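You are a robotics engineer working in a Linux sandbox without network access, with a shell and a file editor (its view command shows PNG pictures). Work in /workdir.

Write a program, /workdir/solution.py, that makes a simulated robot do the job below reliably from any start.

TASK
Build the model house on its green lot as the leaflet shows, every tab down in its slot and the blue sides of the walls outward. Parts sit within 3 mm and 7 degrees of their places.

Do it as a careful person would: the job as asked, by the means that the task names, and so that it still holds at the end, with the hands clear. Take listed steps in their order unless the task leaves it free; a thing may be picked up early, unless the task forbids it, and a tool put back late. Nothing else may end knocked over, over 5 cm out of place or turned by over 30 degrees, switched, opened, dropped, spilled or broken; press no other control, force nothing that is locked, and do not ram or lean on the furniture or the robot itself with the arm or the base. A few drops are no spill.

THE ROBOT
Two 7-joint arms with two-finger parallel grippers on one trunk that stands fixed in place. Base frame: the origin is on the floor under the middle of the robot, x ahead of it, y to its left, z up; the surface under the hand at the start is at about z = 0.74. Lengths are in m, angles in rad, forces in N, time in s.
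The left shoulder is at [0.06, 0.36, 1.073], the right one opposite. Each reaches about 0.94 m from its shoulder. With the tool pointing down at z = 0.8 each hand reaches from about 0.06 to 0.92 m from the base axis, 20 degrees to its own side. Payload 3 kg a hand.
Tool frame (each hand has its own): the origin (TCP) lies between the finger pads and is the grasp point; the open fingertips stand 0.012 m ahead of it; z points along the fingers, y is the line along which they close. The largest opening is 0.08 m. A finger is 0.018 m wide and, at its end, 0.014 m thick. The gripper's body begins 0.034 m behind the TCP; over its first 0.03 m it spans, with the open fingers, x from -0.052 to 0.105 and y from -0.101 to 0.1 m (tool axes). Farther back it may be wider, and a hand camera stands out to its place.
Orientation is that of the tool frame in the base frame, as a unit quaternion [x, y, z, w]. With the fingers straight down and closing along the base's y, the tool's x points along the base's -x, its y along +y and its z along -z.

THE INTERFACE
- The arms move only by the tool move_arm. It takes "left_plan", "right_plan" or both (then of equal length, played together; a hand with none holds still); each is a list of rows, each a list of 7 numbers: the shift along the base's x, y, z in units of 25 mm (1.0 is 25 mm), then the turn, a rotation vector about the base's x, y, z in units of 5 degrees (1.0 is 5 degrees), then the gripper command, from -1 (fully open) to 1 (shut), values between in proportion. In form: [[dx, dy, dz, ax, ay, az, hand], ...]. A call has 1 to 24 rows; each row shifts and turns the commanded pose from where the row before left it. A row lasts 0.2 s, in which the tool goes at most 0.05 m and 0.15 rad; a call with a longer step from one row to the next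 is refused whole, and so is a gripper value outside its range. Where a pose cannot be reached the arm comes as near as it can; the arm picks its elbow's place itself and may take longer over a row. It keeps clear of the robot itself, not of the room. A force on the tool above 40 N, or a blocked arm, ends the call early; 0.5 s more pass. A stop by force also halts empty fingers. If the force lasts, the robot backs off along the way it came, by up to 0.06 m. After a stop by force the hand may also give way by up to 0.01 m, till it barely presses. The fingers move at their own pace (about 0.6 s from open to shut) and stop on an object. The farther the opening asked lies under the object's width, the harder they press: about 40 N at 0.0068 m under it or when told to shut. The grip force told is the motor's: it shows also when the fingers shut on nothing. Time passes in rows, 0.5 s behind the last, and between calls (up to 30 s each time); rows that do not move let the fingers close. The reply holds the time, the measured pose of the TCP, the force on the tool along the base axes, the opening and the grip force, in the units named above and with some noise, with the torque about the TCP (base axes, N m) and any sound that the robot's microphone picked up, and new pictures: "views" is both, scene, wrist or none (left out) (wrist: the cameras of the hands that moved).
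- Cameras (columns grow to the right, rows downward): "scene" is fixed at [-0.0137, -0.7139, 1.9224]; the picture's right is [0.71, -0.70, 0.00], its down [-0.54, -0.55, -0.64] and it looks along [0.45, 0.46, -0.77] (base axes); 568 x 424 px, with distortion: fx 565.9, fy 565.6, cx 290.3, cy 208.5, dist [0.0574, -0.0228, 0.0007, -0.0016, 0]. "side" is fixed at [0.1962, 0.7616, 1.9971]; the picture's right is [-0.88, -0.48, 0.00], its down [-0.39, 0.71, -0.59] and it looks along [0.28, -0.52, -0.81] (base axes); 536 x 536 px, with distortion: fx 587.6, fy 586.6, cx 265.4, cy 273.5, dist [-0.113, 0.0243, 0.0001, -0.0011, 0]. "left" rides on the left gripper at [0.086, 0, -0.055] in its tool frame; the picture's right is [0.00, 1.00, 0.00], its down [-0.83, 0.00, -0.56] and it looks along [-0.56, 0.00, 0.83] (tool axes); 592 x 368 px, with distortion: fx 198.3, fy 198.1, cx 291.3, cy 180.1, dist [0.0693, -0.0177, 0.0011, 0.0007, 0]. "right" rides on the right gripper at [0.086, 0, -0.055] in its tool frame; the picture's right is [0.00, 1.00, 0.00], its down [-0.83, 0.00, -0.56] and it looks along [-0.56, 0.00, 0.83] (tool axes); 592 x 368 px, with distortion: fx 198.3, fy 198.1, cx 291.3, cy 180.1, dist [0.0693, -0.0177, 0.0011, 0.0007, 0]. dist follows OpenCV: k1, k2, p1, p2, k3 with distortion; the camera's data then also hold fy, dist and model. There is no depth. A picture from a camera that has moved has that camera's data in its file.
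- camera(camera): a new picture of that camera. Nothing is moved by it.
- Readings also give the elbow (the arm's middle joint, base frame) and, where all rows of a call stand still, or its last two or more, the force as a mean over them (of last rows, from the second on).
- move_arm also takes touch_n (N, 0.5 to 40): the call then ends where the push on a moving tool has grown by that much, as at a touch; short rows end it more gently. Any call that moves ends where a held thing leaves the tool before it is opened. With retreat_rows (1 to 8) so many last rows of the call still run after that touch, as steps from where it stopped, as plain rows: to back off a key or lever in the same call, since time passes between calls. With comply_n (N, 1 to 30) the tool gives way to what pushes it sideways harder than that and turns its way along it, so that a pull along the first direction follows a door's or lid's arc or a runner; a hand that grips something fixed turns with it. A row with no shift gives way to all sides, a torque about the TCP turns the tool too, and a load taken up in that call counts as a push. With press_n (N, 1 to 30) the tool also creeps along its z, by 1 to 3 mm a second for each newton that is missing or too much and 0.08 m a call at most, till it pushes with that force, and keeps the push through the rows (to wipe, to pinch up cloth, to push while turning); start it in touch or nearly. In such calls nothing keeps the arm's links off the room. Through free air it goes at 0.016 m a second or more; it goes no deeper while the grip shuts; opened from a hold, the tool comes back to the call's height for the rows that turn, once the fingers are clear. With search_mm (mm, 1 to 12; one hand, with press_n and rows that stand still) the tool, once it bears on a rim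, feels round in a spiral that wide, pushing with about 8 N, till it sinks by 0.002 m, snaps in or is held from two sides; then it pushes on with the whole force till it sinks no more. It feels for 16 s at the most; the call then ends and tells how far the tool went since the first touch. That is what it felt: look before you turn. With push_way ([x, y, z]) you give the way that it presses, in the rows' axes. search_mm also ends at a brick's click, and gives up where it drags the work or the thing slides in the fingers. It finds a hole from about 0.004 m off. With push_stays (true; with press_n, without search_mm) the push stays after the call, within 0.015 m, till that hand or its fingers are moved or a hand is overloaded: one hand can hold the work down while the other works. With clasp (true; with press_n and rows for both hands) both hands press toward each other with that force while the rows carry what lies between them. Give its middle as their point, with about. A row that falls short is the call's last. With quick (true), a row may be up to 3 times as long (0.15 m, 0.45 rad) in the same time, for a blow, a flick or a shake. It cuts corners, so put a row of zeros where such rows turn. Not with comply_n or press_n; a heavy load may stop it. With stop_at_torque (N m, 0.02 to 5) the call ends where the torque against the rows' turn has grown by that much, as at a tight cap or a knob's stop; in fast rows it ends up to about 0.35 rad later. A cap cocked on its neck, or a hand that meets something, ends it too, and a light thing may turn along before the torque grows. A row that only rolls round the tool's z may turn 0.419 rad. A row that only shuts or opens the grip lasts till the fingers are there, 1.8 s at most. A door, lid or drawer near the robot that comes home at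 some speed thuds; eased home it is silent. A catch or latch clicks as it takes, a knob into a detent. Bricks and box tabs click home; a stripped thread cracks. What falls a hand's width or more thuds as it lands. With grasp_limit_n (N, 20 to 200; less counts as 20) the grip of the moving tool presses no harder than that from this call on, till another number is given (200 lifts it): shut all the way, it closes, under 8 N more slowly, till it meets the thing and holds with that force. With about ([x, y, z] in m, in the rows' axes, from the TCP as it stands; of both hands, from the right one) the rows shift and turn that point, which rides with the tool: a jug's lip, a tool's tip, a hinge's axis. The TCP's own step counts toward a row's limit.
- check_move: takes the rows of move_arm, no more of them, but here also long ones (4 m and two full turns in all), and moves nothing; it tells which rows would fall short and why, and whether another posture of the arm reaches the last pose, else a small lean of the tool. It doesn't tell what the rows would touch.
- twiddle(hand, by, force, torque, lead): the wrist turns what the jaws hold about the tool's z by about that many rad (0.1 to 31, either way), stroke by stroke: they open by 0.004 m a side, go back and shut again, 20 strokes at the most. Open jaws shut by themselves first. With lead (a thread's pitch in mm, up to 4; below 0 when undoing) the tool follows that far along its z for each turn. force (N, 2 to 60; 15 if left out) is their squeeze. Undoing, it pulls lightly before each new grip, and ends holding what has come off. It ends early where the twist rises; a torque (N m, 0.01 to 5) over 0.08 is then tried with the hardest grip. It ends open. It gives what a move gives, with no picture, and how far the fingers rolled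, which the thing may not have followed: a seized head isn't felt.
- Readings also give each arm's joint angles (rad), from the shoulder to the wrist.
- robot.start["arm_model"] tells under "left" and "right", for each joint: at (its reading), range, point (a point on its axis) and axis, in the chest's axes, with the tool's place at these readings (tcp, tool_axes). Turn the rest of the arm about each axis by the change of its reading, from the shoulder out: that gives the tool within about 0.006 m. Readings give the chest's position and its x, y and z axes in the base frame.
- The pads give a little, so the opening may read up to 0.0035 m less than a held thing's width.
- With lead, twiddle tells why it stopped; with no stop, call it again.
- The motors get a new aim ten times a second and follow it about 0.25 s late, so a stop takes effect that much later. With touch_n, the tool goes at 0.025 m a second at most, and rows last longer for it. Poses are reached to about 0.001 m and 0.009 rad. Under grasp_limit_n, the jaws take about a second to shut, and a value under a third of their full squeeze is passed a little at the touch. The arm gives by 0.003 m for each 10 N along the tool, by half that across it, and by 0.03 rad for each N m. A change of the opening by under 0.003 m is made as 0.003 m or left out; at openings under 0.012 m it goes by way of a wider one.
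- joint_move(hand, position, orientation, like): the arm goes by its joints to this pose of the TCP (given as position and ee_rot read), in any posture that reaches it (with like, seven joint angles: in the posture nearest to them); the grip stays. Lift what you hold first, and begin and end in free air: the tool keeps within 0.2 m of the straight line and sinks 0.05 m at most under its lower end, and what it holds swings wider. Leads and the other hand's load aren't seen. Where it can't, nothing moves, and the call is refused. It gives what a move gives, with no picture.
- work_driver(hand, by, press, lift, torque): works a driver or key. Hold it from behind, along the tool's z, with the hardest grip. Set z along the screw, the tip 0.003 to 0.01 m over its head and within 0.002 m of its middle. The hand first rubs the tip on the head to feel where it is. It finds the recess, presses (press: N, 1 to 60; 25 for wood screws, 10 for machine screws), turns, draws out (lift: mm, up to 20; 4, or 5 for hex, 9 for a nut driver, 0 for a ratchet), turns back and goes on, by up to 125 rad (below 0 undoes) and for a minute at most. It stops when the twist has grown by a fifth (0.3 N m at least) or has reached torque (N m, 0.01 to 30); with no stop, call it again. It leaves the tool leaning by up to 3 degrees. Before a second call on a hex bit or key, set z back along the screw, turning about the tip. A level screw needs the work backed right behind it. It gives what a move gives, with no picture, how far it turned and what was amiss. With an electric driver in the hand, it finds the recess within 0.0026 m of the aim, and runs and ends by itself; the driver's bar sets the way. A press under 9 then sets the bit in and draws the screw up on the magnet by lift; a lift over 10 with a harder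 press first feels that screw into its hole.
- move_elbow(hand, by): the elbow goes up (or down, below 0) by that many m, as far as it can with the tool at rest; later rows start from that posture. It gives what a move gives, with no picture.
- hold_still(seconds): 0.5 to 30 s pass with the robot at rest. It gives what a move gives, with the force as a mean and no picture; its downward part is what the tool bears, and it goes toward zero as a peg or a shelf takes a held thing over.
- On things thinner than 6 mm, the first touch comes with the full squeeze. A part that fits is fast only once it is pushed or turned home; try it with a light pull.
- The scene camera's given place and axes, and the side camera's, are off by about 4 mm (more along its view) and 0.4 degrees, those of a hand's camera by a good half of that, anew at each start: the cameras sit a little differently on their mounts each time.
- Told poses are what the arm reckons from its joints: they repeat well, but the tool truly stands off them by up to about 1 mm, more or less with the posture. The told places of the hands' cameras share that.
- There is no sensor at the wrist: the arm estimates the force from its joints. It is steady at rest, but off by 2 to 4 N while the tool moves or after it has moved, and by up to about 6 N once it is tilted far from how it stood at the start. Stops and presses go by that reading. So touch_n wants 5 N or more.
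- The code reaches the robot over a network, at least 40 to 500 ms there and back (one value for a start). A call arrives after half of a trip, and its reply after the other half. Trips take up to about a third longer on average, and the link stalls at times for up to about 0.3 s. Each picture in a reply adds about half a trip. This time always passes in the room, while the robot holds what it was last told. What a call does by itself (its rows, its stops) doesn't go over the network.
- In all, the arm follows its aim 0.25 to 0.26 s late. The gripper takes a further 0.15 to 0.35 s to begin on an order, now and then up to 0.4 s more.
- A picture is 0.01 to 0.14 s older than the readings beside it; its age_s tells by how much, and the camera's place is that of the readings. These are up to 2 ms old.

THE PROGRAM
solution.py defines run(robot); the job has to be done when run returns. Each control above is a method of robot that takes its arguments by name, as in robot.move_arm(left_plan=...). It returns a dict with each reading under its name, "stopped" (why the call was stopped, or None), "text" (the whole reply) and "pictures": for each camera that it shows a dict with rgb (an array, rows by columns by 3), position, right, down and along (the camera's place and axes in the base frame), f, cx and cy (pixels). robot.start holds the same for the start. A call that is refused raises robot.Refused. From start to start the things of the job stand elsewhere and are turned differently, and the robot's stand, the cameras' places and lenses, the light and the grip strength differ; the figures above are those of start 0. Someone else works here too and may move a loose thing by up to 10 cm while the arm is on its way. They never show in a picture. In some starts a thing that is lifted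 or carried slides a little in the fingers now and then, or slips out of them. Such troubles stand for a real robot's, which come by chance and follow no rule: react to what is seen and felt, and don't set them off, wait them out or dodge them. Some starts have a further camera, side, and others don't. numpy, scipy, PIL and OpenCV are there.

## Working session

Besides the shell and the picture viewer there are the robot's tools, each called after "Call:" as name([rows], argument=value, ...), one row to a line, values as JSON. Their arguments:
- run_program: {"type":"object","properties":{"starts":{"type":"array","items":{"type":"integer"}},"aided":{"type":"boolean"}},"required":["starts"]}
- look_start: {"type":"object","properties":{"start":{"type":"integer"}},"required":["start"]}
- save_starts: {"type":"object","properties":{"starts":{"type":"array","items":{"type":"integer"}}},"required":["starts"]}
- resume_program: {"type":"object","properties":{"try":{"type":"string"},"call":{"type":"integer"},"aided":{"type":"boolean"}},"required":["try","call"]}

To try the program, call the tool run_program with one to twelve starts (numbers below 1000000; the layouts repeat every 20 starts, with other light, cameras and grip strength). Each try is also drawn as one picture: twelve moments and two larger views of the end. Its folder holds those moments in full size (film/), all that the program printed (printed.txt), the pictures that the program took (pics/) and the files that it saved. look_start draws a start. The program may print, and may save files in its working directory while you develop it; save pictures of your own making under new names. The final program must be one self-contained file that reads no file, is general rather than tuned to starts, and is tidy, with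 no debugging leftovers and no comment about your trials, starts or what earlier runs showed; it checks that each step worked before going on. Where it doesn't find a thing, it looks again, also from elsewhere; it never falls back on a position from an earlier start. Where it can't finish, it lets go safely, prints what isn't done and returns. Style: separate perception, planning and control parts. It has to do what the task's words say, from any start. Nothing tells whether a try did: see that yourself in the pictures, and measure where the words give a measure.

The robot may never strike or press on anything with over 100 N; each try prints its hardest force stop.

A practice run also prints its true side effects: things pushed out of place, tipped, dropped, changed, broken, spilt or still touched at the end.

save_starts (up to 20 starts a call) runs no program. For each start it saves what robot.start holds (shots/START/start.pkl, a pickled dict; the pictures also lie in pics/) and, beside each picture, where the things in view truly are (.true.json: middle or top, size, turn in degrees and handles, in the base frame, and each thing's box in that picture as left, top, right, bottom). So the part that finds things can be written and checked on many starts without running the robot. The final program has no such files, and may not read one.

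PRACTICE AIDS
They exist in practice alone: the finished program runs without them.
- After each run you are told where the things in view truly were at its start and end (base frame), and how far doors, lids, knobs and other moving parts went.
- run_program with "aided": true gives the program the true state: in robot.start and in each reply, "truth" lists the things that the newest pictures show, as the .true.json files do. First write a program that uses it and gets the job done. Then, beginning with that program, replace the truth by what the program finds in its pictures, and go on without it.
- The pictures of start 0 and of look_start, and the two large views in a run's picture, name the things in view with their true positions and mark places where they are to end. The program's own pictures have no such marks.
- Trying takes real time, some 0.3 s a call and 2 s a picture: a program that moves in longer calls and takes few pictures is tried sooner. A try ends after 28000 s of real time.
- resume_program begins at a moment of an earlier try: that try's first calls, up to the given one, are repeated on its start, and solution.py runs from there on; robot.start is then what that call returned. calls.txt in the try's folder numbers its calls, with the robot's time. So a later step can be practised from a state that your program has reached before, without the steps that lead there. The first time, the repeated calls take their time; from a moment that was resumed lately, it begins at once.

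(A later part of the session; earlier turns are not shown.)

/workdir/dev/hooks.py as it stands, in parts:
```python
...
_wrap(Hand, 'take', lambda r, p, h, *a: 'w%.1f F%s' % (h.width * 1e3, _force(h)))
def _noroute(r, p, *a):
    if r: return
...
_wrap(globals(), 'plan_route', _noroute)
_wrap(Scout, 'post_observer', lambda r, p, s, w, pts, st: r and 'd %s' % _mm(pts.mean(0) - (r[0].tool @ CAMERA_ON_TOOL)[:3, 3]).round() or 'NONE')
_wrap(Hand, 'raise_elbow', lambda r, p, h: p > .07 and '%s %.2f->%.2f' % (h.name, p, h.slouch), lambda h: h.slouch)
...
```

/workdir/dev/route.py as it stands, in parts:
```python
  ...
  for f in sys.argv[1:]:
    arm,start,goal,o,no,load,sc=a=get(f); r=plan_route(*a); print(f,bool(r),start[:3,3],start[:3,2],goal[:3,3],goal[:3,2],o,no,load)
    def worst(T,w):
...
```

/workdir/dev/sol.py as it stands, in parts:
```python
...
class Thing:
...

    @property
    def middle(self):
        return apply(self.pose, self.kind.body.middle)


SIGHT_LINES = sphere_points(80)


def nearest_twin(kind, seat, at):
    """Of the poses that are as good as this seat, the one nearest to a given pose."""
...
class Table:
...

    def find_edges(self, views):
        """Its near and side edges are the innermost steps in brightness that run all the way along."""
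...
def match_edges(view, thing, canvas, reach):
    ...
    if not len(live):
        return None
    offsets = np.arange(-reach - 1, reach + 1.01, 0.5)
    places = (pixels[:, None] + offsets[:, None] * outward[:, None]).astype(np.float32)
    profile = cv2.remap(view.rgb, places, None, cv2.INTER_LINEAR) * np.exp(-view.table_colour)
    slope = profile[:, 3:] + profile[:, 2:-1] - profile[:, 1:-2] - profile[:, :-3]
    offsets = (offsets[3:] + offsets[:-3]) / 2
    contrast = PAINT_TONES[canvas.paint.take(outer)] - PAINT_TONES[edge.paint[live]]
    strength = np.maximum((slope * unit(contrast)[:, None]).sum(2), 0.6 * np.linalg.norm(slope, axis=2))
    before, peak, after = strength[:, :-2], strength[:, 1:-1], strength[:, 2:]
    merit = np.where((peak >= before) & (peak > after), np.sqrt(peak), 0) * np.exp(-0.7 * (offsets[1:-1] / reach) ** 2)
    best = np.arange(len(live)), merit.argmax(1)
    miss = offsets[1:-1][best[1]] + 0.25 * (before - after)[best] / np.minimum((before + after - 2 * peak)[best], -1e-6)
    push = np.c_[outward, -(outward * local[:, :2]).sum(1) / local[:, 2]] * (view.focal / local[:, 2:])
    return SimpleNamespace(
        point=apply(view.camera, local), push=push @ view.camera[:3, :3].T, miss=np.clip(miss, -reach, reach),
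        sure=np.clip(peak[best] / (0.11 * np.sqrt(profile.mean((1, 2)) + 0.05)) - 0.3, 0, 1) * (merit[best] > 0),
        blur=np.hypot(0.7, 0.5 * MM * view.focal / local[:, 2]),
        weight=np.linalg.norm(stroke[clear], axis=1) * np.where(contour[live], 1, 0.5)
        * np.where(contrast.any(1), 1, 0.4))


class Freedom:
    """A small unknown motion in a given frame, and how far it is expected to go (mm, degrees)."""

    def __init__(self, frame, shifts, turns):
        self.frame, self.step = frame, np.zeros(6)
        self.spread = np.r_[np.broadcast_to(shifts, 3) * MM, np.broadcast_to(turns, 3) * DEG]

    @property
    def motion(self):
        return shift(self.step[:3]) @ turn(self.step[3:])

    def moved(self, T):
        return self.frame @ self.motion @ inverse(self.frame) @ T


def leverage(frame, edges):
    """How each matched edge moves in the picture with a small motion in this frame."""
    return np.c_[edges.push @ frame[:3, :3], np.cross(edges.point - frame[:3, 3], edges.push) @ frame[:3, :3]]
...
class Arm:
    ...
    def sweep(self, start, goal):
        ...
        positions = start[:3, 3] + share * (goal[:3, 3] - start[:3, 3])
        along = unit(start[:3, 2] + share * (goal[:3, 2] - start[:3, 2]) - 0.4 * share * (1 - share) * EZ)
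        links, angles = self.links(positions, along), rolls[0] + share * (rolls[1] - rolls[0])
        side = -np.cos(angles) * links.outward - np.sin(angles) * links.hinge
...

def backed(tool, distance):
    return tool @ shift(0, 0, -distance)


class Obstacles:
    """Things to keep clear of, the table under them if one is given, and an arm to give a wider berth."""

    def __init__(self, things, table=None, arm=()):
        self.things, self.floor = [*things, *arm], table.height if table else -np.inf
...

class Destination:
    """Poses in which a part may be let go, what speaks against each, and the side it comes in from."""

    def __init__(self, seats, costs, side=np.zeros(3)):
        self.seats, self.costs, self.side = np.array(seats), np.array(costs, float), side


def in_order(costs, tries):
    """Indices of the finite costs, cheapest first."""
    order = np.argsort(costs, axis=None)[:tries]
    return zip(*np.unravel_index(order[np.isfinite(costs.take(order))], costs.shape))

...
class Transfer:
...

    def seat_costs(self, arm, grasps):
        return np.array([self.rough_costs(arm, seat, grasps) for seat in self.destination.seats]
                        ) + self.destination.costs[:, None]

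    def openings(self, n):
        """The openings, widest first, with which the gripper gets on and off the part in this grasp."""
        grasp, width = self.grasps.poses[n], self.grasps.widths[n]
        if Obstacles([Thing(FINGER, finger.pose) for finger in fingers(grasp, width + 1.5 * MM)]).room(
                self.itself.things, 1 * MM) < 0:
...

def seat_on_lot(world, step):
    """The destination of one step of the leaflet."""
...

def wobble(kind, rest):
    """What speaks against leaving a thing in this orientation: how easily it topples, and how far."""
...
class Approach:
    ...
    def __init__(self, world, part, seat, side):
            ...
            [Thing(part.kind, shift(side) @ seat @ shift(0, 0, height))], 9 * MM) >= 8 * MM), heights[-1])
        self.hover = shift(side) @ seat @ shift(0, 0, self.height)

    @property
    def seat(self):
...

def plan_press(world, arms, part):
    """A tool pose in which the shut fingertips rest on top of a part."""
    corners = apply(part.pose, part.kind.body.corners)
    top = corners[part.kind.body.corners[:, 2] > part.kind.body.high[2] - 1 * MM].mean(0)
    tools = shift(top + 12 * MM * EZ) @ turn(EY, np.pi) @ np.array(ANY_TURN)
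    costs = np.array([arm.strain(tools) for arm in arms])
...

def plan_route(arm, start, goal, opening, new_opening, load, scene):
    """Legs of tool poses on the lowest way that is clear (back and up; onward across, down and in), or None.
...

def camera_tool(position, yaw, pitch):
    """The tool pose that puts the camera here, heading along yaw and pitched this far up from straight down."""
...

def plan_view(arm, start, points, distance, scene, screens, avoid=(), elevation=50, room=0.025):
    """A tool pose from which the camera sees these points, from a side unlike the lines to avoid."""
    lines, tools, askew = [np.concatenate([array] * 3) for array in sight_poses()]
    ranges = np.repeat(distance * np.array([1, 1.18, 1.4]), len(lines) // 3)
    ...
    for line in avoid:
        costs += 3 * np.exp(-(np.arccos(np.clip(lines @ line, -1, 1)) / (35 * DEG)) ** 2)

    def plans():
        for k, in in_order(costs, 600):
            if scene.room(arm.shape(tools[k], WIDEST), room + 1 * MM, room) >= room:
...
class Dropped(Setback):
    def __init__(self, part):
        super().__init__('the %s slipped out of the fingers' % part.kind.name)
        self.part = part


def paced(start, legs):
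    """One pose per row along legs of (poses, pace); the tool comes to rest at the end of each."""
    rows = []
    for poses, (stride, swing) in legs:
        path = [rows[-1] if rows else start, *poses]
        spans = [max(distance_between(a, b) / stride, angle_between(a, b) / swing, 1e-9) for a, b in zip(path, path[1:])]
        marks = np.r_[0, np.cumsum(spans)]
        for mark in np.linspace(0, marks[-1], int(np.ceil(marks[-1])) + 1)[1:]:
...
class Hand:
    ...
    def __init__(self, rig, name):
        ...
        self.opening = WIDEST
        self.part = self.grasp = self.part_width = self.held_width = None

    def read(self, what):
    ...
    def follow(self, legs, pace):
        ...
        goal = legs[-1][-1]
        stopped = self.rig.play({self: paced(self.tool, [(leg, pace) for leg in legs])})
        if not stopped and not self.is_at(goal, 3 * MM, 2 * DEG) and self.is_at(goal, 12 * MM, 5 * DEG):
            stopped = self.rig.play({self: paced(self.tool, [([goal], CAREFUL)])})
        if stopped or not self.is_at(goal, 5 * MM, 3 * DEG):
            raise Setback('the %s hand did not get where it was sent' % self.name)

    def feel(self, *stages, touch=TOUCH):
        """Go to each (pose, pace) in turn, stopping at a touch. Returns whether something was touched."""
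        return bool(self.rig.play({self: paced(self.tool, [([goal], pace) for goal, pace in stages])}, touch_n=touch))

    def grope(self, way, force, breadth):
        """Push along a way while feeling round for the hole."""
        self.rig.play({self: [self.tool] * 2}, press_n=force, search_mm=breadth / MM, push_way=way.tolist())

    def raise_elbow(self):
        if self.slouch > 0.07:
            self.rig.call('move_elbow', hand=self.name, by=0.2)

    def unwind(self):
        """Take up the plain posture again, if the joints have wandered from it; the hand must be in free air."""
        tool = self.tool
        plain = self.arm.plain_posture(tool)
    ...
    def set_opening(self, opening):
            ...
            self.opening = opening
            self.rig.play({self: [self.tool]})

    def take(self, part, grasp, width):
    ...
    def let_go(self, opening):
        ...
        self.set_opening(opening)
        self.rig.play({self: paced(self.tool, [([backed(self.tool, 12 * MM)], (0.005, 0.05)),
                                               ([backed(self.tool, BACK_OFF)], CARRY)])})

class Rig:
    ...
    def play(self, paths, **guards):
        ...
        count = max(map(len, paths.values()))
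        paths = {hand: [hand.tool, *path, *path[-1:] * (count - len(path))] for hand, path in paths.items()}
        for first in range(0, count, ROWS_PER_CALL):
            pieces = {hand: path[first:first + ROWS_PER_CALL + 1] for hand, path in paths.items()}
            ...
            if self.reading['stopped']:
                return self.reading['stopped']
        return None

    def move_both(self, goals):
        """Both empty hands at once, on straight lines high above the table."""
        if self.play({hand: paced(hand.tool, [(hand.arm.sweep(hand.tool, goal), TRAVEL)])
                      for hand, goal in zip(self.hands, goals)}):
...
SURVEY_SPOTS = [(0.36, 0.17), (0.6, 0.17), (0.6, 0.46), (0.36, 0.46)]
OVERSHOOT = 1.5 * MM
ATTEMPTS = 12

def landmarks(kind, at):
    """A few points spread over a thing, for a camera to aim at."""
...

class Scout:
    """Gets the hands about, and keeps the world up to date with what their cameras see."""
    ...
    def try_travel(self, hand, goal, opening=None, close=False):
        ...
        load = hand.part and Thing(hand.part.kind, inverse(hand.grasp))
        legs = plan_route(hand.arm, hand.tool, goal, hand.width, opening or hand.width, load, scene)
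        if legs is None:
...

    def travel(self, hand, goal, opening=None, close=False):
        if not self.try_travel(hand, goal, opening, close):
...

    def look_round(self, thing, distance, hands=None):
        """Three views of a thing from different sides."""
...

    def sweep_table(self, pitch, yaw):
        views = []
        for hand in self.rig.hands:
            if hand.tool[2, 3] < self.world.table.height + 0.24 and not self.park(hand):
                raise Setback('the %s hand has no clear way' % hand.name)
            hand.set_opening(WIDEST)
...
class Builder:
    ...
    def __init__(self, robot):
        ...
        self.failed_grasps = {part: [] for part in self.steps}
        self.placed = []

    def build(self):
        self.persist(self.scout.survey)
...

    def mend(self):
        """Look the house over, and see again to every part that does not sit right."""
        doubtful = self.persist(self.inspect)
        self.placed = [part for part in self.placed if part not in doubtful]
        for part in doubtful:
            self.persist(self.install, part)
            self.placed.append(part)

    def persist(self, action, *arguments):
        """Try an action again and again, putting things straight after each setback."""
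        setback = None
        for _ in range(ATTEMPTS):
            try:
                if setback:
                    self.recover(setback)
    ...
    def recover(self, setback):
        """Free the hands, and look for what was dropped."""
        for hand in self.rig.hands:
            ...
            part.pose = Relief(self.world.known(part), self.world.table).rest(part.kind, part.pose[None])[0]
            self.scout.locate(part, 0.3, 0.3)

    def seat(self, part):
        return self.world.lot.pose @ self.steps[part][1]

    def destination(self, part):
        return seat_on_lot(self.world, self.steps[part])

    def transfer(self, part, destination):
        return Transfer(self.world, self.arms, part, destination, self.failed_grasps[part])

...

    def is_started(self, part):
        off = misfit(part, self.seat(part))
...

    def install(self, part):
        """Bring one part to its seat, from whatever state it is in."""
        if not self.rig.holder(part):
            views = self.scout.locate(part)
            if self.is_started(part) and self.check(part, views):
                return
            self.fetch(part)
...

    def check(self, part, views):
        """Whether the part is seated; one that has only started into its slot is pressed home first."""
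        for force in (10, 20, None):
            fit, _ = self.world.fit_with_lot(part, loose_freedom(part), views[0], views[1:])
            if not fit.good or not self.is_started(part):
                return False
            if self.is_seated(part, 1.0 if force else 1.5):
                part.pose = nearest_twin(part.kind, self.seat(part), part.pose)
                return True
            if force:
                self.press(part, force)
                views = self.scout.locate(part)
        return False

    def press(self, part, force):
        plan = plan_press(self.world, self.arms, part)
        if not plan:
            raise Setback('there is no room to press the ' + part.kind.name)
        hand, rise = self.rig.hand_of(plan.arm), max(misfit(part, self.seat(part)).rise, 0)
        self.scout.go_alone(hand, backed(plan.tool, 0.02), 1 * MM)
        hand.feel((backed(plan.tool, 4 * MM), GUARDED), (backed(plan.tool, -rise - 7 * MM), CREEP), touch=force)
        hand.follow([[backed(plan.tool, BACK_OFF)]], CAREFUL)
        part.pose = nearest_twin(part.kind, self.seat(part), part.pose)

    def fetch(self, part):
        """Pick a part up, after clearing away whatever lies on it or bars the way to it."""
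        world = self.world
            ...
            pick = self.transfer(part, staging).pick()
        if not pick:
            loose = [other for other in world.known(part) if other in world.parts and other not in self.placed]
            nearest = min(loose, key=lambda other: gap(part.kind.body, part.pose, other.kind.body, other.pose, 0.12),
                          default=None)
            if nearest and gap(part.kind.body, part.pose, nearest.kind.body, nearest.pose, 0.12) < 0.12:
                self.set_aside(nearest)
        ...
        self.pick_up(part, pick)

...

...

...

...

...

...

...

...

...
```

```bash
cd /workdir && cat > /tmp/e2.py <<'EOF'
import sys; sys.path.insert(0,'/workdir/dev')
from ed import *
# ---- planning
sub('d','''        along = unit(start[:3, 2] + share * (goal[:3, 2] - start[:3, 2]) - 0.4 * share * (1 - share) * EZ)
''','''        veer = goal[:3, 2] - start[:3, 2]
        along = unit(start[:3, 2] + share * veer - 0.3 * share * (1 - share) * np.linalg.norm(veer) * EZ)
''')
sub('d','''def backed(tool, distance):
    return tool @ shift(0, 0, -distance)
''','''def backed(tool, distance):
    return tool @ shift(0, 0, -distance)


def landmarks(kind, at):
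    """A few points spread over a thing, for a camera to aim at."""
    return apply(at, kind.skin.point[:40].astype(float))
''')
span('f','def landmarks(kind, at):','class Scout','')
span('d','class Destination:','def in_order','''class Destination:
    """Poses in which a part may be let go, and what speaks against each.

    side is where the part comes in from; blindness tells how much of it is hidden along each sight line.
    """

    def __init__(self, seats, costs, side=np.zeros(3), blindness=np.zeros(len(SIGHT_LINES))):
        self.seats, self.costs, self.side, self.blindness = np.array(seats), np.array(costs, float), side, blindness


''')
span('d','    def seat_costs(self, arm, grasps):','    def openings','''    def seat_costs(self, arm, grasps):
        """The same for each seat of the destination, where the hand's camera should see the part."""
        eyes = (grasps.poses @ CAMERA_ON_TOOL)[:, :3, 3] - self.part.kind.body.middle
        return np.array([self.rough_costs(arm, seat, grasps) + cost
                         + 6 * self.destination.blindness[(eyes @ (SIGHT_LINES @ seat[:3, :3]).T).argmax(1)]
                         for seat, cost in zip(self.destination.seats, self.destination.costs)])

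''')
span('d','def seat_on_lot(world, step):','def wobble','''def seat_on_lot(world, part, step):
    """The destination of one step of the leaflet."""
    kind, at, side = step
    stops, side = [np.eye(4), *kind.leans], world.lot.pose[:3, :2] @ side * 14 * MM
    screens, points = Obstacles(world.known(part)), landmarks(kind, shift(side + 0.024 * EZ) @ world.lot.pose @ at)
    return Destination([world.lot.pose @ at @ stop @ twin for stop in stops for twin in kind.twins],
                       np.repeat(1.5 * np.arange(len(stops)), len(kind.twins)), side,
                       np.array([screens.hidden(points, points.mean(0) + 0.11 * way).mean() for way in SIGHT_LINES]))


''')
sub('d','''        return None


MEETING_TURNS''','''        return None

    def shove(self):
        """How the fingertips can push a part that lies too close to something out into the open."""
        part, table, others = self.part, self.world.table, Obstacles(self.world.known(self.part))
        least = min(others.room([Thing(part.kind, shift(2 * MM * EZ) @ part.pose)]), 0) - 0.5 * MM

        def handles(at):
            return max(np.isfinite(self.rough_costs(arm, at, self.grasps)).sum() for arm in self.arms)

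        def plans():
            for length, spin in itertools.product((0.03, 0.06, 0.1), ANY_TURN):
                slid = between(part.pose, shift(length * spin[:3, 0]) @ part.pose, 0.01, 1)
                if table.inset(apply(slid[-1], part.kind.body.middle)) > min(0.1, table.inset(part.middle)) and all(
                        others.room([Thing(part.kind, shift(2 * MM * EZ) @ at)]) >= least for at in slid):
                    plan = cheapest(self.pushers(spin, length), 4)
                    if plan:
                        plan.cost += 10 * length - 2 * np.log1p(handles(slid[-1]))
                        yield plan

        return cheapest(plans(), 16)

    def pushers(self, spin, length):
        """Tool poses behind the part, lowest first, from which it can be pushed along the x axis of `spin`."""
        points, way = apply(self.part.pose, self.part.kind.skin.point.astype(float)), spin[:3, 0]
        weight = points.mean(0)
        for tips in points[:, 2].min() + np.array([2, 6, 12, 18, 24, 32]) * MM:
            met = points[(points[:, 2] > tips + 2 * MM) & (np.abs((points - weight) @ spin[:3, 1]) < 12 * MM)]
            for arm, flip in itertools.product(self.arms, HALF_TURN) if len(met) else ():
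                spot = weight + way * (((met - weight) @ way).min() - 14 * MM)
                tool = shift(spot[:2], tips + 12 * MM) @ spin @ turn(EY, np.pi) @ flip
                rooms = [self.way_room(arm, shift(share * length * way) @ tool, 0, 0.03 * EZ) for share in (0, 0.5, 1)]
                if None not in rooms and Obstacles([self.part]).room(gripper(tool, 0)) >= 0:
                    yield SimpleNamespace(arm=arm, tool=tool, stroke=length * way,
                                          cost=arm.strain(tool) + tightness(min(rooms)) + 30 * tips)


MEETING_TURNS''')
sub('c','''    def find_edges(self, views):''','''    def inset(self, point):
        """How far a point lies inside the edges."""
        return np.minimum(point[:2] - self.low, self.high - point[:2]).min()

    def find_edges(self, views):''')
span('d','def plan_press(world, arms, part):','    tools = shift(top','''def plan_press(world, arms, part):
    """A tool pose in which the shut fingertips rest on top of a part, toward its higher end."""
    crest = apply(part.pose, part.kind.body.corners[part.kind.body.corners[:, 2] > part.kind.body.high[2] - 1 * MM])
    top = crest.mean(0) + min(np.ptp(crest[:, 2]) / (6 * MM), 0.5) * (crest[crest[:, 2].argmax()] - crest.mean(0))
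''')
span('d','def plan_route(','def camera_tool','''def separation(a, b):
    return distance_between(a, b) + 0.15 * angle_between(a, b)


class Router:
    """Finds a clear way for an arm between two tool poses; load is the held part, posed in the tool's frame.

    A route is two lists of legs, each leg a list of tool poses; between the two the fingers change their opening.
    """

    def __init__(self, arm, load, scene, start, goal, openings):
        self.arm, self.load, self.scene, self.ends, self.openings = arm, load, scene, (start, goal), openings
        self.slacks = [min(self.room(end, opening, -1), 0) - 2 * MM for end, opening in zip(self.ends, openings)]

    def room(self, tool, opening, wanted):
        load = [Thing(self.load.kind, tool @ self.load.pose)] if self.load else []
        return self.scene.room(self.arm.shape(tool, opening) + load, max(wanted, 0) + 1 * MM, wanted)

    def clear(self, tools, opening, wanted):
        return all(self.room(tool, opening, wanted) >= wanted for tool in tools)

    def plan(self):
        """The route, or None."""
        return separation(*self.ends) < 0.08 and self.winding(0) or self.overhead() or self.winding(160)

    def overhead(self):
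        """The lowest way back and up, across, then down and in."""
        def legs(*stops):
            return [between(a, b, 0.015, 1) for a, b in zip(stops, stops[1:]) if distance_between(a, b) > 1e-6]

        (start, goal), (opening, new_opening), arm = self.ends, self.openings, self.arm
        feet = [[end] + [backed(end, back) for back in (0.05, 0.1) if np.isfinite(arm.strain(backed(end, back)))]
                for end in self.ends]
        far = np.linalg.norm((goal - start)[:2, 3]) > 0.05
        bottom = max(min(start[2, 3], goal[2, 3]), self.scene.floor + (0.12 if far and not self.load else 0))
        for wanted in (0.012, 0.004) if self.load else (0.022, 0.006):
            for first, last in [self.ends] if self.load else itertools.product(*feet):
                for height in np.arange(bottom, self.scene.floor + 0.42, 0.02):
                    up, over = [shift(0, 0, max(0, height - end[2, 3])) @ end for end in (first, last)]
                    across = list(arm.sweep(up, over))
                    if (np.isfinite(arm.strain(np.array(across[len(across) // 4:]))).all()
                            and self.clear([*across[::-1], up], new_opening, wanted)):
                        out, down = legs(start, first, up), legs(over, last, goal)
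                        if (self.clear(sum(out, []), opening, self.slacks[0])
                                and self.clear(sum(down, []), new_opening, self.slacks[1])):
                            return out, [across, *down]
                        break
        return None

    def winding(self, tries):
        """A straight way, or else one found by growing a tree of free steps from each end."""
        early = self.clear(self.ends[:1], self.openings[1], self.slacks[0])
        opening = self.openings[1 if early else 0]

        def fits(tool):
            apart = np.array([separation(tool, end) for end in self.ends])
            wanted = min(0.01, *(self.slacks + 0.15 * apart))
            return (apart.min() < 0.03 or np.isfinite(self.arm.strain(tool))) and self.clear([tool], opening, wanted)

        def steps(a, b):
            return list(itertools.takewhile(fits, between(a, b, 0.008, 0.06)))

        def joins(a, b):
            return all(map(fits, between(a, b, 0.008, 0.06)))

        def grow(tree, target):
            branch = min(tree, key=lambda corners: separation(corners[-1], target))
            tree.append(branch + steps(branch[-1], target)[-1:])
            return tree[-1]

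        rng, trees = np.random.default_rng(0), [[[end]] for end in self.ends]
        corners = list(self.ends) if joins(*self.ends) else None
        for side in np.arange(tries) % 2:
            if corners:
                break
            root = trees[side][rng.integers(len(trees[side]))][-1]
            stray = (rng.normal(size=6) * (1, 1, 1, 4, 4, 4) + (0, 0, 0.5, 0, 0, 0)) * rng.choice([0.02, 0.05, 0.12])
            near = grow(trees[side], nudge(root, stray))
            far = grow(trees[1 - side], near[-1])
            if separation(near[-1], far[-1]) < 1e-5:
                corners = (near + far[-2::-1])[::1 - 2 * side]
        if not corners:
            return None
        legs, k = [], 0
        while k < len(corners) - 1:
            k = next((n for n in range(len(corners) - 1, k + 1, -1) if joins(corners[k], corners[n])), k + 1)
            legs.append([corners[k]])
        return ([], legs) if early else (legs, [])


''')
span('d','def plan_view(','    lines, tools, askew = [np.conc','''def plan_view(arm, start, points, distance, scene, screens, avoid=(), elevation=50, room=0.025, along=None):
    """A tool pose from which the camera sees these points, unlike the lines to avoid and much `along` an axis."""
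''')
sub('d','''/ (35 * DEG)) ** 2)
''','''/ (35 * DEG)) ** 2)
    if along is not None:
        costs += 6 * np.maximum(0.7 - np.abs(lines @ along), 0)
''')
# ---- control
sub('e','''        self.part = self.grasp = self.part_width = self.held_width = None
''','''        self.aim = self.part = self.grasp = self.part_width = self.held_width = None
''')
sub('e','''    @property
    def width(self):''','''    @property
    def origin(self):
        """The pose from which the next rows count: the last aim, and a share of the error made in reaching it."""
        if self.aim is None or not self.is_at(self.aim, 6 * MM, 3 * DEG):
            return self.tool
        return nudge(self.aim, 0.4 * difference(self.tool, self.aim))

    @property
    def width(self):''')
sub('e','''            stopped = self.rig.play({self: paced(self.tool, [([goal], CAREFUL)])})
''','''            self.aim = None
            stopped = self.rig.play({self: paced(self.tool, [([goal], CAREFUL)])})
''')
sub('e','paced(self.tool, [(leg, pace) for leg in legs])','paced(self.origin, [(leg, pace) for leg in legs])')
span('e','    def feel(self','    def raise_elbow','''    def feel(self, *stages, touch=TOUCH):
        """Go to each (pose, pace) in turn, stopping at a touch. Returns whether something was touched."""
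        return bool(self.rig.play({self: paced(self.origin, [([goal], pace) for goal, pace in stages])}, touch_n=touch))

    def ease(self):
        """Stop pushing against whatever holds the tool back."""
        if self.aim is not None and not self.is_at(self.aim, 1.2 * MM, 2 * DEG):
            self.rig.play({self: [self.tool] * 2})

    def grope(self, way, force, breadth):
        """Push along a way while feeling round for the hole."""
        self.rig.play({self: [self.origin] * 2}, press_n=force, search_mm=breadth / MM, push_way=way.tolist())
        self.aim = None

''')
sub('e','''            self.rig.play({self: [self.tool]})
''','''            self.rig.play({self: [self.origin]})
''')
sub('e','''        self.rig.play({self: paced(self.tool, [([backed(self.tool, 12 * MM)], (0.005, 0.05)),
                                               ([backed(self.tool, BACK_OFF)], CARRY)])})''','''        self.rig.play({self: paced(self.origin, [([backed(self.tool, 12 * MM)], (0.005, 0.05)),
                                                 ([backed(self.tool, BACK_OFF)], CARRY)])})''')
sub('e','''        paths = {hand: [hand.tool, *path, *path[-1:] * (count - len(path))] for hand, path in paths.items()}
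''','''        paths = {hand: [hand.origin, *path, *path[-1:] * (count - len(path))] for hand, path in paths.items()}
        for hand in paths:
            hand.aim = None
''')
sub('e','''                return self.reading['stopped']
        return None
''','''                return self.reading['stopped']
        for hand, path in paths.items():
            hand.aim = path[-1]
        return None
''')
sub('e','paced(hand.tool, [(hand.arm.sweep','paced(hand.origin, [(hand.arm.sweep')
sub('e','''        self.part = part


def paced''','''        self.part = part


class Lost(Setback):
    def __init__(self, thing):
        super().__init__('the %s is not seen where it was' % thing.kind.name)
        self.thing = thing


def paced''')
# ---- job
sub('f','OVERSHOOT = 1.5 * MM','OVERSHOOT = 3 * MM')
span('f','        legs = plan_route(','    def travel(','''        route = Router(hand.arm, load, scene, hand.tool, goal, (hand.width, opening or hand.width)).plan()
        if not route:
            return False
        if opening and abs(opening - hand.opening) > 2 * MM:
            hand.follow(route[0], TRAVEL)
            hand.set_opening(opening)
            route = route[1:]
        hand.follow(sum(route, []), CARRY if load else TRAVEL)
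        hand.raise_elbow()
        return True

''')
span('f','    def look_round(','    def sweep_table','''    def look_round(self, thing, distance, hands=None, count=3):
        """Views of a thing from different sides."""
        views = []
        for _ in range(count):
            views.append(self.look_at(landmarks(thing.kind, thing.pose), distance, views, thing, hands))
        self.world.review(views)
        return views

    def post_observer(self, worker, points, stops, avoid):
        """Bring the other hand to where it looks at these points across the worker's pads, clear of its next stops."""
        world, hand = self.world, self.rig.other(worker)
        working = worker.shape + [piece for stop in stops for piece in worker.arm.shape(stop, worker.width + 0.01)]
        plan = plan_view(hand.arm, hand.tool, points, 0.24, Obstacles(world.known(), world.table, working),
                         Obstacles(world.known(worker.part) + worker.shape), avoid, 30, 0.014, worker.tool[:3, 1])
        return [hand] if plan and self.try_travel(hand, plan.tool, WIDEST) else []

''')
sub('f','''            if hand.tool[2, 3] < self.world.table.height + 0.24 and not self.park(hand):
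                raise Setback('the %s hand has no clear way' % hand.name)''','''            if hand.part or hand.tool[2, 3] < self.world.table.height + 0.24 and not self.park(hand):
                raise Setback('the %s hand is not free to search' % hand.name)''')
sub('f','''        self.placed = []

    def build''','''        self.failed_sights = {part: [] for part in self.steps}
        self.placed, self.flawed = [], set()

    def build''')
span('f','    def mend(self):','    def persist','''    def mend(self):
        """Look the house over, and see again to every part that does not sit right and can still be got at."""
        self.flawed.clear()
        for part in self.persist(self.inspect):
            if self.persist(lambda: self.check(part, self.scout.look_round(part, 0.2))):
                continue
            if any(burden in self.placed for burden in burdens(self.world, part)):
                self.flawed.add(part)
            else:
                self.placed.remove(part)
                self.persist(self.install, part)
                self.placed.append(part)

''')
sub('f','''        """Free the hands, and look for what was dropped."""''','''        """Open fingers that hold nothing, and look for what was dropped or lost."""''')
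sub('f','''            self.scout.locate(part, 0.3, 0.3)
''','''            self.scout.locate(part, 0.3, 0.3)
        if isinstance(setback, Lost) and not self.scout.examine(setback.thing, setback.thing.middle, 0.25, 0.15):
            self.free_hands()
            self.scout.hunt(setback.thing)

    def free_hands(self):
        for hand in self.rig.hands:
            if hand.part:
                self.put_down(hand.part)
''')
sub('f','seat_on_lot(self.world, self.steps[part])','seat_on_lot(self.world, part, self.steps[part])')
span('f','    def is_started(self, part):','    def install','''    def is_started(self, part, rise=6.5 * MM):
        off = misfit(part, self.seat(part))
        return off.aside < 2.8 * MM and off.rise < rise and off.turned < 12 * DEG

    def inspect(self):
        """The placed parts that a look round the house does not show seated."""
        views, doubtful = self.scout.look_round(self.world.lot, 0.25), []
        for part in self.placed:
            fit = self.world.fit_in_slot(part, nearest_twin(part.kind, self.seat(part), part.pose), views)
            if fit.covered > 500 and not (fit.good and self.is_seated(part, 1.3)):
                doubtful.append(part)
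            part.pose = nearest_twin(part.kind, self.seat(part), part.pose)
        return doubtful

''')
span('f','    def check(self, part, views):','    def fetch','''    def check(self, part, views):
        """Whether the part is seated; one that has only started into its slot is pressed home first."""
        for force in (12, 24, None):
            believed = part.pose
            if not self.world.fit_in_slot(part, nearest_twin(part.kind, self.seat(part), believed), views).good:
                part.pose = believed
                return False
            if self.is_seated(part, 1.0 if force else 1.5):
                part.pose = nearest_twin(part.kind, self.seat(part), part.pose)
                return True
            if force and self.is_started(part) and self.press(part, force):
                views = self.scout.look_round(part, 0.2, count=2)
        return False

    def press(self, part, force):
        """Push a part down with the fingertips. Returns whether there was room to do so."""
        plan = plan_press(self.world, self.arms, part)
        if plan:
            hand, rise = self.rig.hand_of(plan.arm), max(misfit(part, self.seat(part)).rise, 0)
            self.scout.go_alone(hand, backed(plan.tool, 0.02), 1 * MM)
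            hand.feel((backed(plan.tool, 4 * MM), GUARDED), (backed(plan.tool, -rise - 9 * MM), CREEP), touch=force)
            hand.follow([[backed(plan.tool, BACK_OFF)]], CAREFUL)
            part.pose = nearest_twin(part.kind, self.seat(part), part.pose)
        return bool(plan)

''')
span('f','        if not pick:\n            loose =','    def pick_up','''        if not pick:
            self.make_room(transfer)
            raise Setback('there was no room to take the ' + part.kind.name)
        self.pick_up(part, pick)

    def make_room(self, transfer):
        """Take away a loose part that lies close beside the wanted one, or else push that one into the open."""
        part = transfer.part
        gaps = {other: gap(part.kind.body, part.pose, other.kind.body, other.pose, 0.12)
                for other in self.world.known(part, *self.placed) if other in self.world.parts}
        nearest = min(gaps, key=gaps.get, default=None)
        slotted = any(part in self.world.riders(base) for base in self.world.bases)
        shove = not slotted and transfer.shove()
        if shove:
            self.shove(part, shove)
        elif nearest and gaps[nearest] < 0.12:
            self.set_aside(nearest)

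    def shove(self, part, plan):
        hand = self.rig.hand_of(plan.arm)
        self.scout.go_alone(hand, backed(plan.tool, BACK_OFF), 1 * MM)
        if not self.world.confirm(part, self.scout.picture(hand)):
            raise Setback('the %s is not seen where it was' % part.kind.name)
        if not hand.feel((backed(plan.tool, 5 * MM), GUARDED), (plan.tool, CREEP)):
            hand.feel((shift(plan.stroke) @ plan.tool, GUARDED))
            part.pose = shift((hand.tool - plan.tool)[:2, 3], 0) @ part.pose
        hand.follow([[backed(hand.tool, BACK_OFF)]], CAREFUL)

    def set_aside(self, part):
        self.scout.locate(part)
        transfer = self.transfer(part, free_ground(self.world, part))
        pick = transfer.pick()
        if pick:
            self.pick_up(part, pick)
            self.put_down(part)
        elif shove := transfer.shove():
            self.shove(part, shove)
        else:
            raise Setback('the %s cannot be moved out of the way' % part.kind.name)
        self.scout.locate(part)

''')
sub('f','''        if not self.rig.holder(part):
            views = self.scout.locate(part)
            if self.is_started''','''        if not self.rig.holder(part):
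            self.free_hands()
            views = self.scout.locate(part)
            if self.is_started''')
span('f','    def insert(self, hand, place):','    def release','''    def insert(self, hand, place):
        """Put the held part into its slot and let go. Returns the hands whose cameras see it."""
        part, failed_sights = hand.part, self.failed_sights[hand.part]
        approach = Approach(self.world, part, place.seat, self.destination(part).side)
        self.scout.go_alone(hand, approach.hover @ hand.grasp)
        seated = approach.at(0) @ hand.grasp
        points = np.vstack([landmarks(part.kind, at)[::2] for at in (part.pose, approach.at(0))])
        watchers = [hand, *self.scout.post_observer(hand, points, [seated, backed(seated, BACK_OFF)], failed_sights)]
        for attempt in range(3):
            if not self.line_up(watchers, approach, place):
                break
            self.lower(hand, approach, groping=attempt > 0)
            if (self.sight(watchers).part or attempt > 0) and self.is_started(part, 4.8 * MM):
                hand.let_go(place.opening)
                return watchers
            hand.feel((shift(0, 0, approach.height - approach.offset[2]) @ hand.tool, GUARDED), touch=3 * TOUCH)
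        failed_sights.append(unit(points.mean(0) - (watchers[-1].tool @ CAMERA_ON_TOOL)[:3, 3]))
        if len(failed_sights) % 2 == 0:
            self.failed_grasps[part].append(hand.grasp)
            self.put_down(part)
        raise Setback('the %s does not go in as it is held' % part.kind.name)

    def line_up(self, watchers, approach, place):
        """Bring the held part over its slot as the cameras see them both. Returns whether they make it out."""
        hand, part = watchers[0], approach.part
        for _ in range(3):
            seen = self.sight(watchers)
            if not seen.part:
                return False
            if not seen.lot:
                raise Lost(self.world.lot)
            hover = approach.at(approach.height, 1) @ hand.grasp
            if not hand.is_at(hover, 15 * MM, 10 * DEG) or not self.transfer(part, self.destination(part)).placing(
                    hand.arm, place.index, hand.grasp, hand.part_width, LEEWAY):
                raise Setback('the %s or the lot has shifted' % part.kind.name)
            if hand.is_at(hover, 4 * MM, 2 * DEG):
                break
            hand.feel((hover, GUARDED))
        return True

    def lower(self, hand, approach, groping):
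        """Gently down to the slot and, if the part goes in, firmly home."""
        entry = approach.part.kind.entry

        def tool(rise, aside=0):
            return approach.at(rise, aside) @ hand.grasp

        stops = [tool(approach.height, 1), tool(entry + 6 * MM, 1), tool(entry + 6 * MM)]
        touched = hand.feel(*[(stop, GUARDED) for stop in stops], (tool(entry + 2 * MM), CREEP))
        if touched and approach.offset[2] > entry + 3 * MM:
            return
        home = tool(-0.5 * MM if approach.leaning else -OVERSHOOT)
        hand.feel((home, CREEP), touch=2 * TOUCH)
        if approach.offset[2] > TAB_DEPTH - 1.5 * MM and groping:
            hand.grope(-approach.seat[:3, 2], 10, 3 * MM)
        elif 1.2 * MM < approach.offset[2] < TAB_DEPTH - 1.5 * MM and not approach.leaning:
            hand.feel((home, CREEP), touch=3.5 * TOUCH)
        hand.ease()

    def sight(self, watchers):
        """Measure how the part is held and where the lot is. Returns whether each is plainly seen."""
        hand, world = watchers[0], self.world
        views = [self.scout.picture(watcher) for watcher in watchers]
        world.review(views, hand.part)
        part_seen = world.fit_in_hand(hand.part, hand.tool, views)
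        lot_seen = part_seen and world.fit_with_lot(hand.part, held_freedom(hand.tool), views)[1].good
        hand.grasp = inverse(hand.part.pose) @ hand.tool
        return SimpleNamespace(part=part_seen, lot=lot_seen)

    def withdraw(self):
        """Lay down whatever is still held, and take both hands away."""
        self.free_hands()
        hands = sorted(self.rig.hands, key=lambda hand: -hand.tool[2, 3])
        if not all([self.scout.park(hand) for hand in hands]) and not all([self.scout.park(hand) for hand in hands]):
            raise Setback('the hands have no clear way back')

''')
sub('f','if part not in builder.placed]','if part not in builder.placed or part in builder.flawed]')
sub('d','''        self.hover = shift(side) @ seat @ shift(0, 0, self.height)
''','''        self.hover = shift(side) @ seat @ shift(0, 0, self.height)
        self.leaning = self.on_lot[2, 2] < np.cos(2 * DEG)
''')
# ---- hooks
span('h','def _noroute(r, p, *a):',"_wrap(Scout, 'post_observer'",'''def _noroute(r, p, R):
    if r: return
    _S.noroute = getattr(_S, 'noroute', 0) + 1
    if _S.noroute < 4 and 'null' not in _S.log.name:
        _pickle.dump((R.arm.name, *R.ends, *R.openings, R.load and (R.load.kind.name, R.load.pose), [(t.kind.name, t.pose) for t in R.scene.things], R.scene.berths, R.scene.floor), open(_S.log.name + '.route%d' % _S.noroute, 'wb'))
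    return R.arm.name + ' NONE'
_wrap(Router, 'plan', _noroute)
_wrap(Router, 'winding', lambda r, p, R, tries: tries and '%s %s' % (R.arm.name, r and len(sum(r, []))))
_wrap(Transfer, 'shove', lambda r, p, t: r and '%s %s tips %.0f' % (r.arm.name, _mm(r.stroke), r.tool[2, 3] * 1e3 - 12) or 'NONE')
''')
sub('h',"lambda r, p, s, w, pts, st: r and 'd %s' % _mm(pts.mean(0) - (r[0].tool @ CAMERA_ON_TOOL)[:3, 3]).round() or 'NONE')","lambda r, p, s, w, pts, *a: r and 'd(tool) %s' % _mm((pts.mean(0) - (r[0].tool @ CAMERA_ON_TOOL)[:3, 3]) @ w.tool[:3, :3]).round() or 'NONE')")
EOF
python /tmp/e2.py && dev/build.sh && cd dev && sed -i 's/r=plan_route(\*a);/import time; t0=time.time(); r=Router(arm,load,sc,start,goal,(o,no)).plan(); print(r and [len(x) for x in r],round(time.time()-t0,1));/' route.py && sed -i 's/seat_on_lot(w,LEAFLET_STEPS\[11\])/seat_on_lot(w,p,LEAFLET_STEPS[11])/' t28.py && python route.py ../runs/011*/*.route* /tmp/fake8.txt.route* 2>&1 | cut -c1-130
```

```text
[0, 1] 0.3
../runs/011_start0/log.txt.route1 True [0.36 0.5  1.1 ] [ 0.    0.01 -1.  ] [0.59 0.27 0.93] [-0.89 -0.44 -0.14] 0.0789 0.039 None
[0, 1] 0.3
../runs/011_start0/log.txt.route2 True [0.36 0.5  1.1 ] [ 0.    0.01 -1.  ] [0.59 0.27 0.93] [-0.89 -0.44 -0.14] 0.0789 0.039 None
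[0, 1] 0.0
../runs/011_start6/log.txt.route1 True [0.76 0.04 0.85] [ 0.01 -0.87 -0.49] [0.76 0.05 0.85] [ 0.01 -0.68 -0.73] 0.024 0.024 <sol.
[0, 1] 0.0
../runs/011_start6/log.txt.route2 True [0.76 0.04 0.85] [ 0.01 -0.87 -0.49] [0.76 0.05 0.85] [ 0.01 -0.68 -0.73] 0.024 0.024 <sol.
[0, 1] 0.0
../runs/011_start6/log.txt.route3 True [0.76 0.04 0.85] [ 0.01 -0.87 -0.49] [0.76 0.05 0.85] [ 0.01 -0.68 -0.73] 0.024 0.024 <sol.
[0, 2] 0.9
/tmp/fake8.txt.route1 True [0.36 0.5  1.1 ] [ 0. -0. -1.] [0.59 0.26 0.89] [-0.93 -0.22 -0.28] 0.035 0.039 None
[0, 2] 1.0
/tmp/fake8.txt.route2 True [0.36 0.5  1.1 ] [ 0. -0. -1.] [0.59 0.26 0.89] [-0.93 -0.23 -0.28] 0.035 0.039 None
[0, 3] 0.9
/tmp/fake8.txt.route3 True [0.36 0.5  1.1 ] [ 0. -0. -1.] [0.59 0.26 0.89] [-0.93 -0.22 -0.28] 0.035 0.039 None
```

```bash
cd /workdir/dev && export OMP_NUM_THREADS=1 OPENBLAS_NUM_THREADS=1 && cat > t29.py <<'EOF'
from see import *
import time
w,V=scene('011_start0',700,[700]); p=w.held; print(w.hand,p.kind.name,w.tool[:3,3],w.tool[:3,2].round(2),p.pose[:3,2].round(2),w.grasp[:3,3]*1e3,w.grasp[:3,2].round(2))
arm=w.arms[w.hand=='right']
D=free_ground(w,p); print(len(p.kind.rests),[r[2,:3].round(2) for r in p.kind.rests],D.costs[[0,-1]],np.unique(D.seats[:,2,:3].round(2),axis=0),np.unique(D.seats[:,:2,3].round(1),axis=0))
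T=Transfer(w,w.arms,p,D,[]); c=T.seat_costs(arm,Grasps([w.grasp],[w.width],[0]))[:,0]; print(c.round(1)); print((D.seats@w.grasp)[:,2,2].round(2))
w,V=scene('011_start15',375,[375]); p=w.parts[11]; T=Transfer(w,w.arms,p,seat_on_lot(w,p,LEAFLET_STEPS[11]),[]); t0=time.time(); s=T.shove(); print(s,time.time()-t0, heading(w.strip.pose)/DEG)
p.pose=shift(s.stroke*.85)@p.pose; T=Transfer(w,w.arms,p,seat_on_lot(w,p,LEAFLET_STEPS[11]),[]); t0=time.time(); print(T.pick(),time.time()-t0)
EOF
python t29.py; grep -n "nowhere" -B12 ../runs/011_start0/log.txt | head -30 | cut -c1-200
```

```text
676- 695  1570  121   plan_route left NONE
677- 695  1570  121 SAY setback: the left hand has no clear way
678- 695  1570  121 recover Setback('the left hand has no clear way')
679- 695  1570  121 install cypress
680- 695  1570  121  place NONE
681- 695  1570  123  hand_over right
682- 696  1573  123   plan_route left NONE
683- 696  1573  123 SAY setback: the left hand has no clear way
684- 696  1573  123 SAY stopped: the left hand has no clear way
685- 696  1573  123 withdraw
686- 696  1573  123  put_down cypress
687- 696  1573  123   place NONE
688: 696  1573  123 SAY setback: there is nowhere to put the cypress down
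689: 696  1573  123 recover Setback('there is nowhere to put the cypress down')
690- 696  1573  123 withdraw
691- 696  1573  123  put_down cypress
692- 696  1573  123   place NONE
693: 696  1573  123 SAY setback: there is nowhere to put the cypress down
694: 696  1573  123 recover Setback('there is nowhere to put the cypress down')
695- 696  1573  123 withdraw
696- 696  1573  123  put_down cypress
697- 696  1573  123   place NONE
698: 696  1573  124 SAY setback: there is nowhere to put the cypress down
699: 696  1573  124 recover Setback('there is nowhere to put the cypress down')
700- 696  1573  124 withdraw
701- 696  1573  124  put_down cypress
702- 696  1573  124   place NONE
703: 696  1573  124 SAY setback: there is nowhere to put the cypress down
704: 696  1573  124 recover Setback('there is nowhere to put the cypress down')
705- 696  1573  124 withdrawTraceback (most recent call last):
  File "/workdir/dev/t29.py", line 3, in <module>
    w,V=scene('011_start0',700,[700]); p=w.held; print(w.hand,p.kind.name,w.tool[:3,3],w.tool[:3,2].round(2),p.pose[:3,2].round(2),w.grasp[:3,3]*1e3,w.grasp[:3,2].round(2))
        ~~~~~^^^^^^^^^^^^^^^^^^^^^^^^
  File "/workdir/dev/see.py", line 23, in scene
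    S=states(run,0)[n]; w=World(); vars(w.table).update(S['table'])
      ~~~~~~~~~~~~~^^^
KeyError: 700
```

```bash
cd /workdir/dev && export OMP_NUM_THREADS=1 OPENBLAS_NUM_THREADS=1 && sed -i 's/700,\[700\]/696,[696]/' t29.py && python t29.py
```

```text
Traceback (most recent call last):
  File "/workdir/dev/t29.py", line 3, in <module>
    w,V=scene('011_start0',696,[696]); p=w.held; print(w.hand,p.kind.name,w.tool[:3,3],w.tool[:3,2].round(2),p.pose[:3,2].round(2),w.grasp[:3,3]*1e3,w.grasp[:3,2].round(2))
        ~~~~~^^^^^^^^^^^^^^^^^^^^^^^^
  File "/workdir/dev/see.py", line 23, in scene
    S=states(run,0)[n]; w=World(); vars(w.table).update(S['table'])
      ~~~~~~~~~~~~~^^^
KeyError: 696
```

```bash
cd /workdir/dev && export OMP_NUM_THREADS=1 OPENBLAS_NUM_THREADS=1 && sed -i 's/696,\[696\]/695,[695]/' t29.py && python t29.py
```

```text
Traceback (most recent call last):
  File "/workdir/dev/t29.py", line 3, in <module>
    w,V=scene('011_start0',695,[695]); p=w.held; print(w.hand,p.kind.name,w.tool[:3,3],w.tool[:3,2].round(2),p.pose[:3,2].round(2),w.grasp[:3,3]*1e3,w.grasp[:3,2].round(2))
        ~~~~~^^^^^^^^^^^^^^^^^^^^^^^^
  File "/workdir/dev/see.py", line 23, in scene
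    S=states(run,0)[n]; w=World(); vars(w.table).update(S['table'])
      ~~~~~~~~~~~~~^^^
KeyError: 695
```

```bash
cd /workdir/dev && export OMP_NUM_THREADS=1 OPENBLAS_NUM_THREADS=1 && cat replay.py && python -c "
import pickle
S=pickle.load(open('/tmp/011_start0.states','rb')); print(max(S))" && N=$(python -c "
import pickle
S=pickle.load(open('/tmp/011_start0.states','rb')); print(max(S))") && sed -i "s/695,\[695\]/$N,[$N]/" t29.py && python t29.py
```

```text
"""replay.py RUN: replays a recorded try through the current sources; use replay(run, stop_at) from scripts."""
import os,sys,pickle,types
os.environ['OMP_NUM_THREADS']=os.environ['OPENBLAS_NUM_THREADS']='1'
import cv2,numpy as np
class Stop(BaseException): pass
def records(run):
    f=open(f'/workdir/runs/{run}/rec.pkl','rb')
    while True:
        try: name,k,r=pickle.load(f)
        except EOFError: return
        r.setdefault('text','')
        for p in r["pictures"].values(): p["rgb"]=cv2.imdecode(p["rgb"],1)
        yield name,k,r
class Fake:
    class Refused(Exception): pass
    def __init__(s,run,stop): s.it=records(run); s.start=next(s.it)[2]; s.n=0; s.stop=stop
    def __getattr__(s,name):
        def call(**k):
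            s.n+=1
            if s.n>s.stop: raise Stop
            n,kk,r=next(s.it,(None,)*3)
            if n!=name or set(kk)!=set(k): print('DIVERGED at',s.n,n,name); raise Stop
            return r
        return call
def module(run,own=True):
    m=types.ModuleType('m'); src=open(f'/workdir/runs/{run}/solution.py').read() if own else open('/workdir/dev/sol.py').read()+open('/workdir/dev/hooks.py').read()
    exec(compile(src,f'/workdir/runs/{run}/solution.py' if own else 'sol','exec'),m.__dict__); return m
def replay(m,run,stop=10**9,log=None):
    try: m.run(Fake(run,stop),log or open(os.devnull,'w'))
    except Stop: pass
    return m._S.builder
if __name__=='__main__':
    replay(module(sys.argv[1],len(sys.argv)<3),sys.argv[1],log=sys.stdout)
694
right cypress [ 0.42 -0.    0.89] [-0.05  0.04 -1.  ] [ 0.09 -0.84 -0.54] [ 6.69  1.79 32.  ] [-0.84 -0.22  0.5 ]
3 [array([0., 0., 1.]), array([-0.98,  0.2 ,  0.  ]), array([-0., -0., -1.])] [2.05 2.41] [[0.95 0.32 0.  ]] [[ 0.3 -0.5]
 [ 0.3 -0.4]
 [ 0.3 -0.3]
 [ 0.3 -0.2]
 [ 0.4 -0.5]
 [ 0.4 -0.4]
 [ 0.4 -0.3]
 [ 0.4 -0.2]]
[3.1 4.5 inf inf 4.4 3.1 2.7 2.7 3.4 5.  inf inf 4.2 3.1 2.7 2.8 2.9 2.8 3.  4.  inf inf inf 3.8 3.1 2.8 3.  3.7 inf inf inf 4.1 3.2 2.9 2.9 3.5 5.  inf inf 4.4 3.  3.
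 3.5 4.9 inf inf 4.4 3.3]
[-0.86 -0.86 -0.86 -0.86 -0.86 -0.86 -0.86 -0.86 -0.86 -0.86 -0.86 -0.86 -0.86 -0.86 -0.86 -0.86 -0.86 -0.86 -0.86 -0.86 -0.86 -0.86 -0.86 -0.86 -0.86 -0.86 -0.86 -0.86
 -0.86 -0.86 -0.86 -0.86 -0.86 -0.86 -0.86 -0.86 -0.86 -0.86 -0.86 -0.86 -0.86 -0.86 -0.86 -0.86 -0.86 -0.86 -0.86 -0.86]
namespace(arm=<sol.Arm object at 0x7fbd81c58180>, tool=array([[-0.97, -0.26, -0.  ,  0.56],
       [-0.26,  0.97, -0.  , -0.47],
       [ 0.  ,  0.  , -1.  ,  0.77],
       [ 0.  ,  0.  ,  0.  ,  1.  ]]), stroke=array([-0.03, -0.01,  0.  ]), cost=np.float64(13.40065680737138)) 1.4210522174835205 -88.29792388927807
namespace(arm=<sol.Arm object at 0x7fbd81c58180>, grasp=array([[ 0.26,  0.  , -0.97,  0.  ],
       [-0.  ,  1.  ,  0.  , -0.  ],
       [ 0.97,  0.  ,  0.26,  0.03],
       [ 0.  ,  0.  ,  0.  ,  1.  ]]), width=np.float64(0.026000000000000002), opening=np.float64(0.035), cost=np.float64(1.4428442497659935)) 2.373210906982422
```

```bash
cd /workdir/dev && export OMP_NUM_THREADS=1 OPENBLAS_NUM_THREADS=1 && cat > t29.py <<'EOF'
from see import *
w,V=scene('011_start0',694,[694]); p=w.held
arm=w.arms[w.hand=='right']; print(w.table.low,w.table.high,w.table.height)
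D=free_ground(w,p); T=Transfer(w,w.arms,p,D,[]); print(T.place(arm,w.grasp,w.width))
for k in (0,6,7):
    tool=D.seats[k]@w.grasp; print(tool[:3].round(3),D.seats[k][2,3],[(x.kind.name,round((lowest(x.kind,x.pose)-w.table.height)*1e3,1)) for x in arm.shape(tool,.035)])
EOF
python t29.py
```

```text
[ 0.28 -0.6 ] [1.1  0.69] 0.7402722724555864
namespace(seat=array([[ 0.03, -0.1 , -0.99,  0.41],
       [-0.32,  0.94, -0.11, -0.24],
       [ 0.95,  0.32,  0.  ,  0.75],
       [ 0.  ,  0.  ,  0.  ,  1.  ]]), index=np.int64(6), opening=np.float64(0.035), cost=np.float64(3.289937680975944))
[[ 0.12 -0.99 -0.    0.37]
 [-0.86 -0.1  -0.5  -0.24]
 [ 0.5   0.07 -0.86  0.76]] 0.753244449556179 [('finger', np.float64(6.2)), ('finger', np.float64(3.0)), ('hand', np.float64(31.8)), ('wrist', np.float64(176.7)), ('limb', np.float64(221.2)), ('limb', np.float64(207.7))]
[[-0.86 -0.1  -0.5   0.38]
 [-0.12  0.99  0.   -0.24]
 [ 0.5   0.07 -0.86  0.76]] 0.753244449556179 [('finger', np.float64(6.2)), ('finger', np.float64(3.0)), ('hand', np.float64(31.8)), ('wrist', np.float64(181.7)), ('limb', np.float64(220.0)), ('limb', np.float64(210.3))]
[[-0.52 -0.78 -0.36  0.38]
 [-0.69  0.63 -0.35 -0.24]
 [ 0.5   0.07 -0.86  0.76]] 0.753244449556179 [('finger', np.float64(6.2)), ('finger', np.float64(3.0)), ('hand', np.float64(31.8)), ('wrist', np.float64(181.7)), ('limb', np.float64(219.6)), ('limb', np.float64(209.7))]
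```

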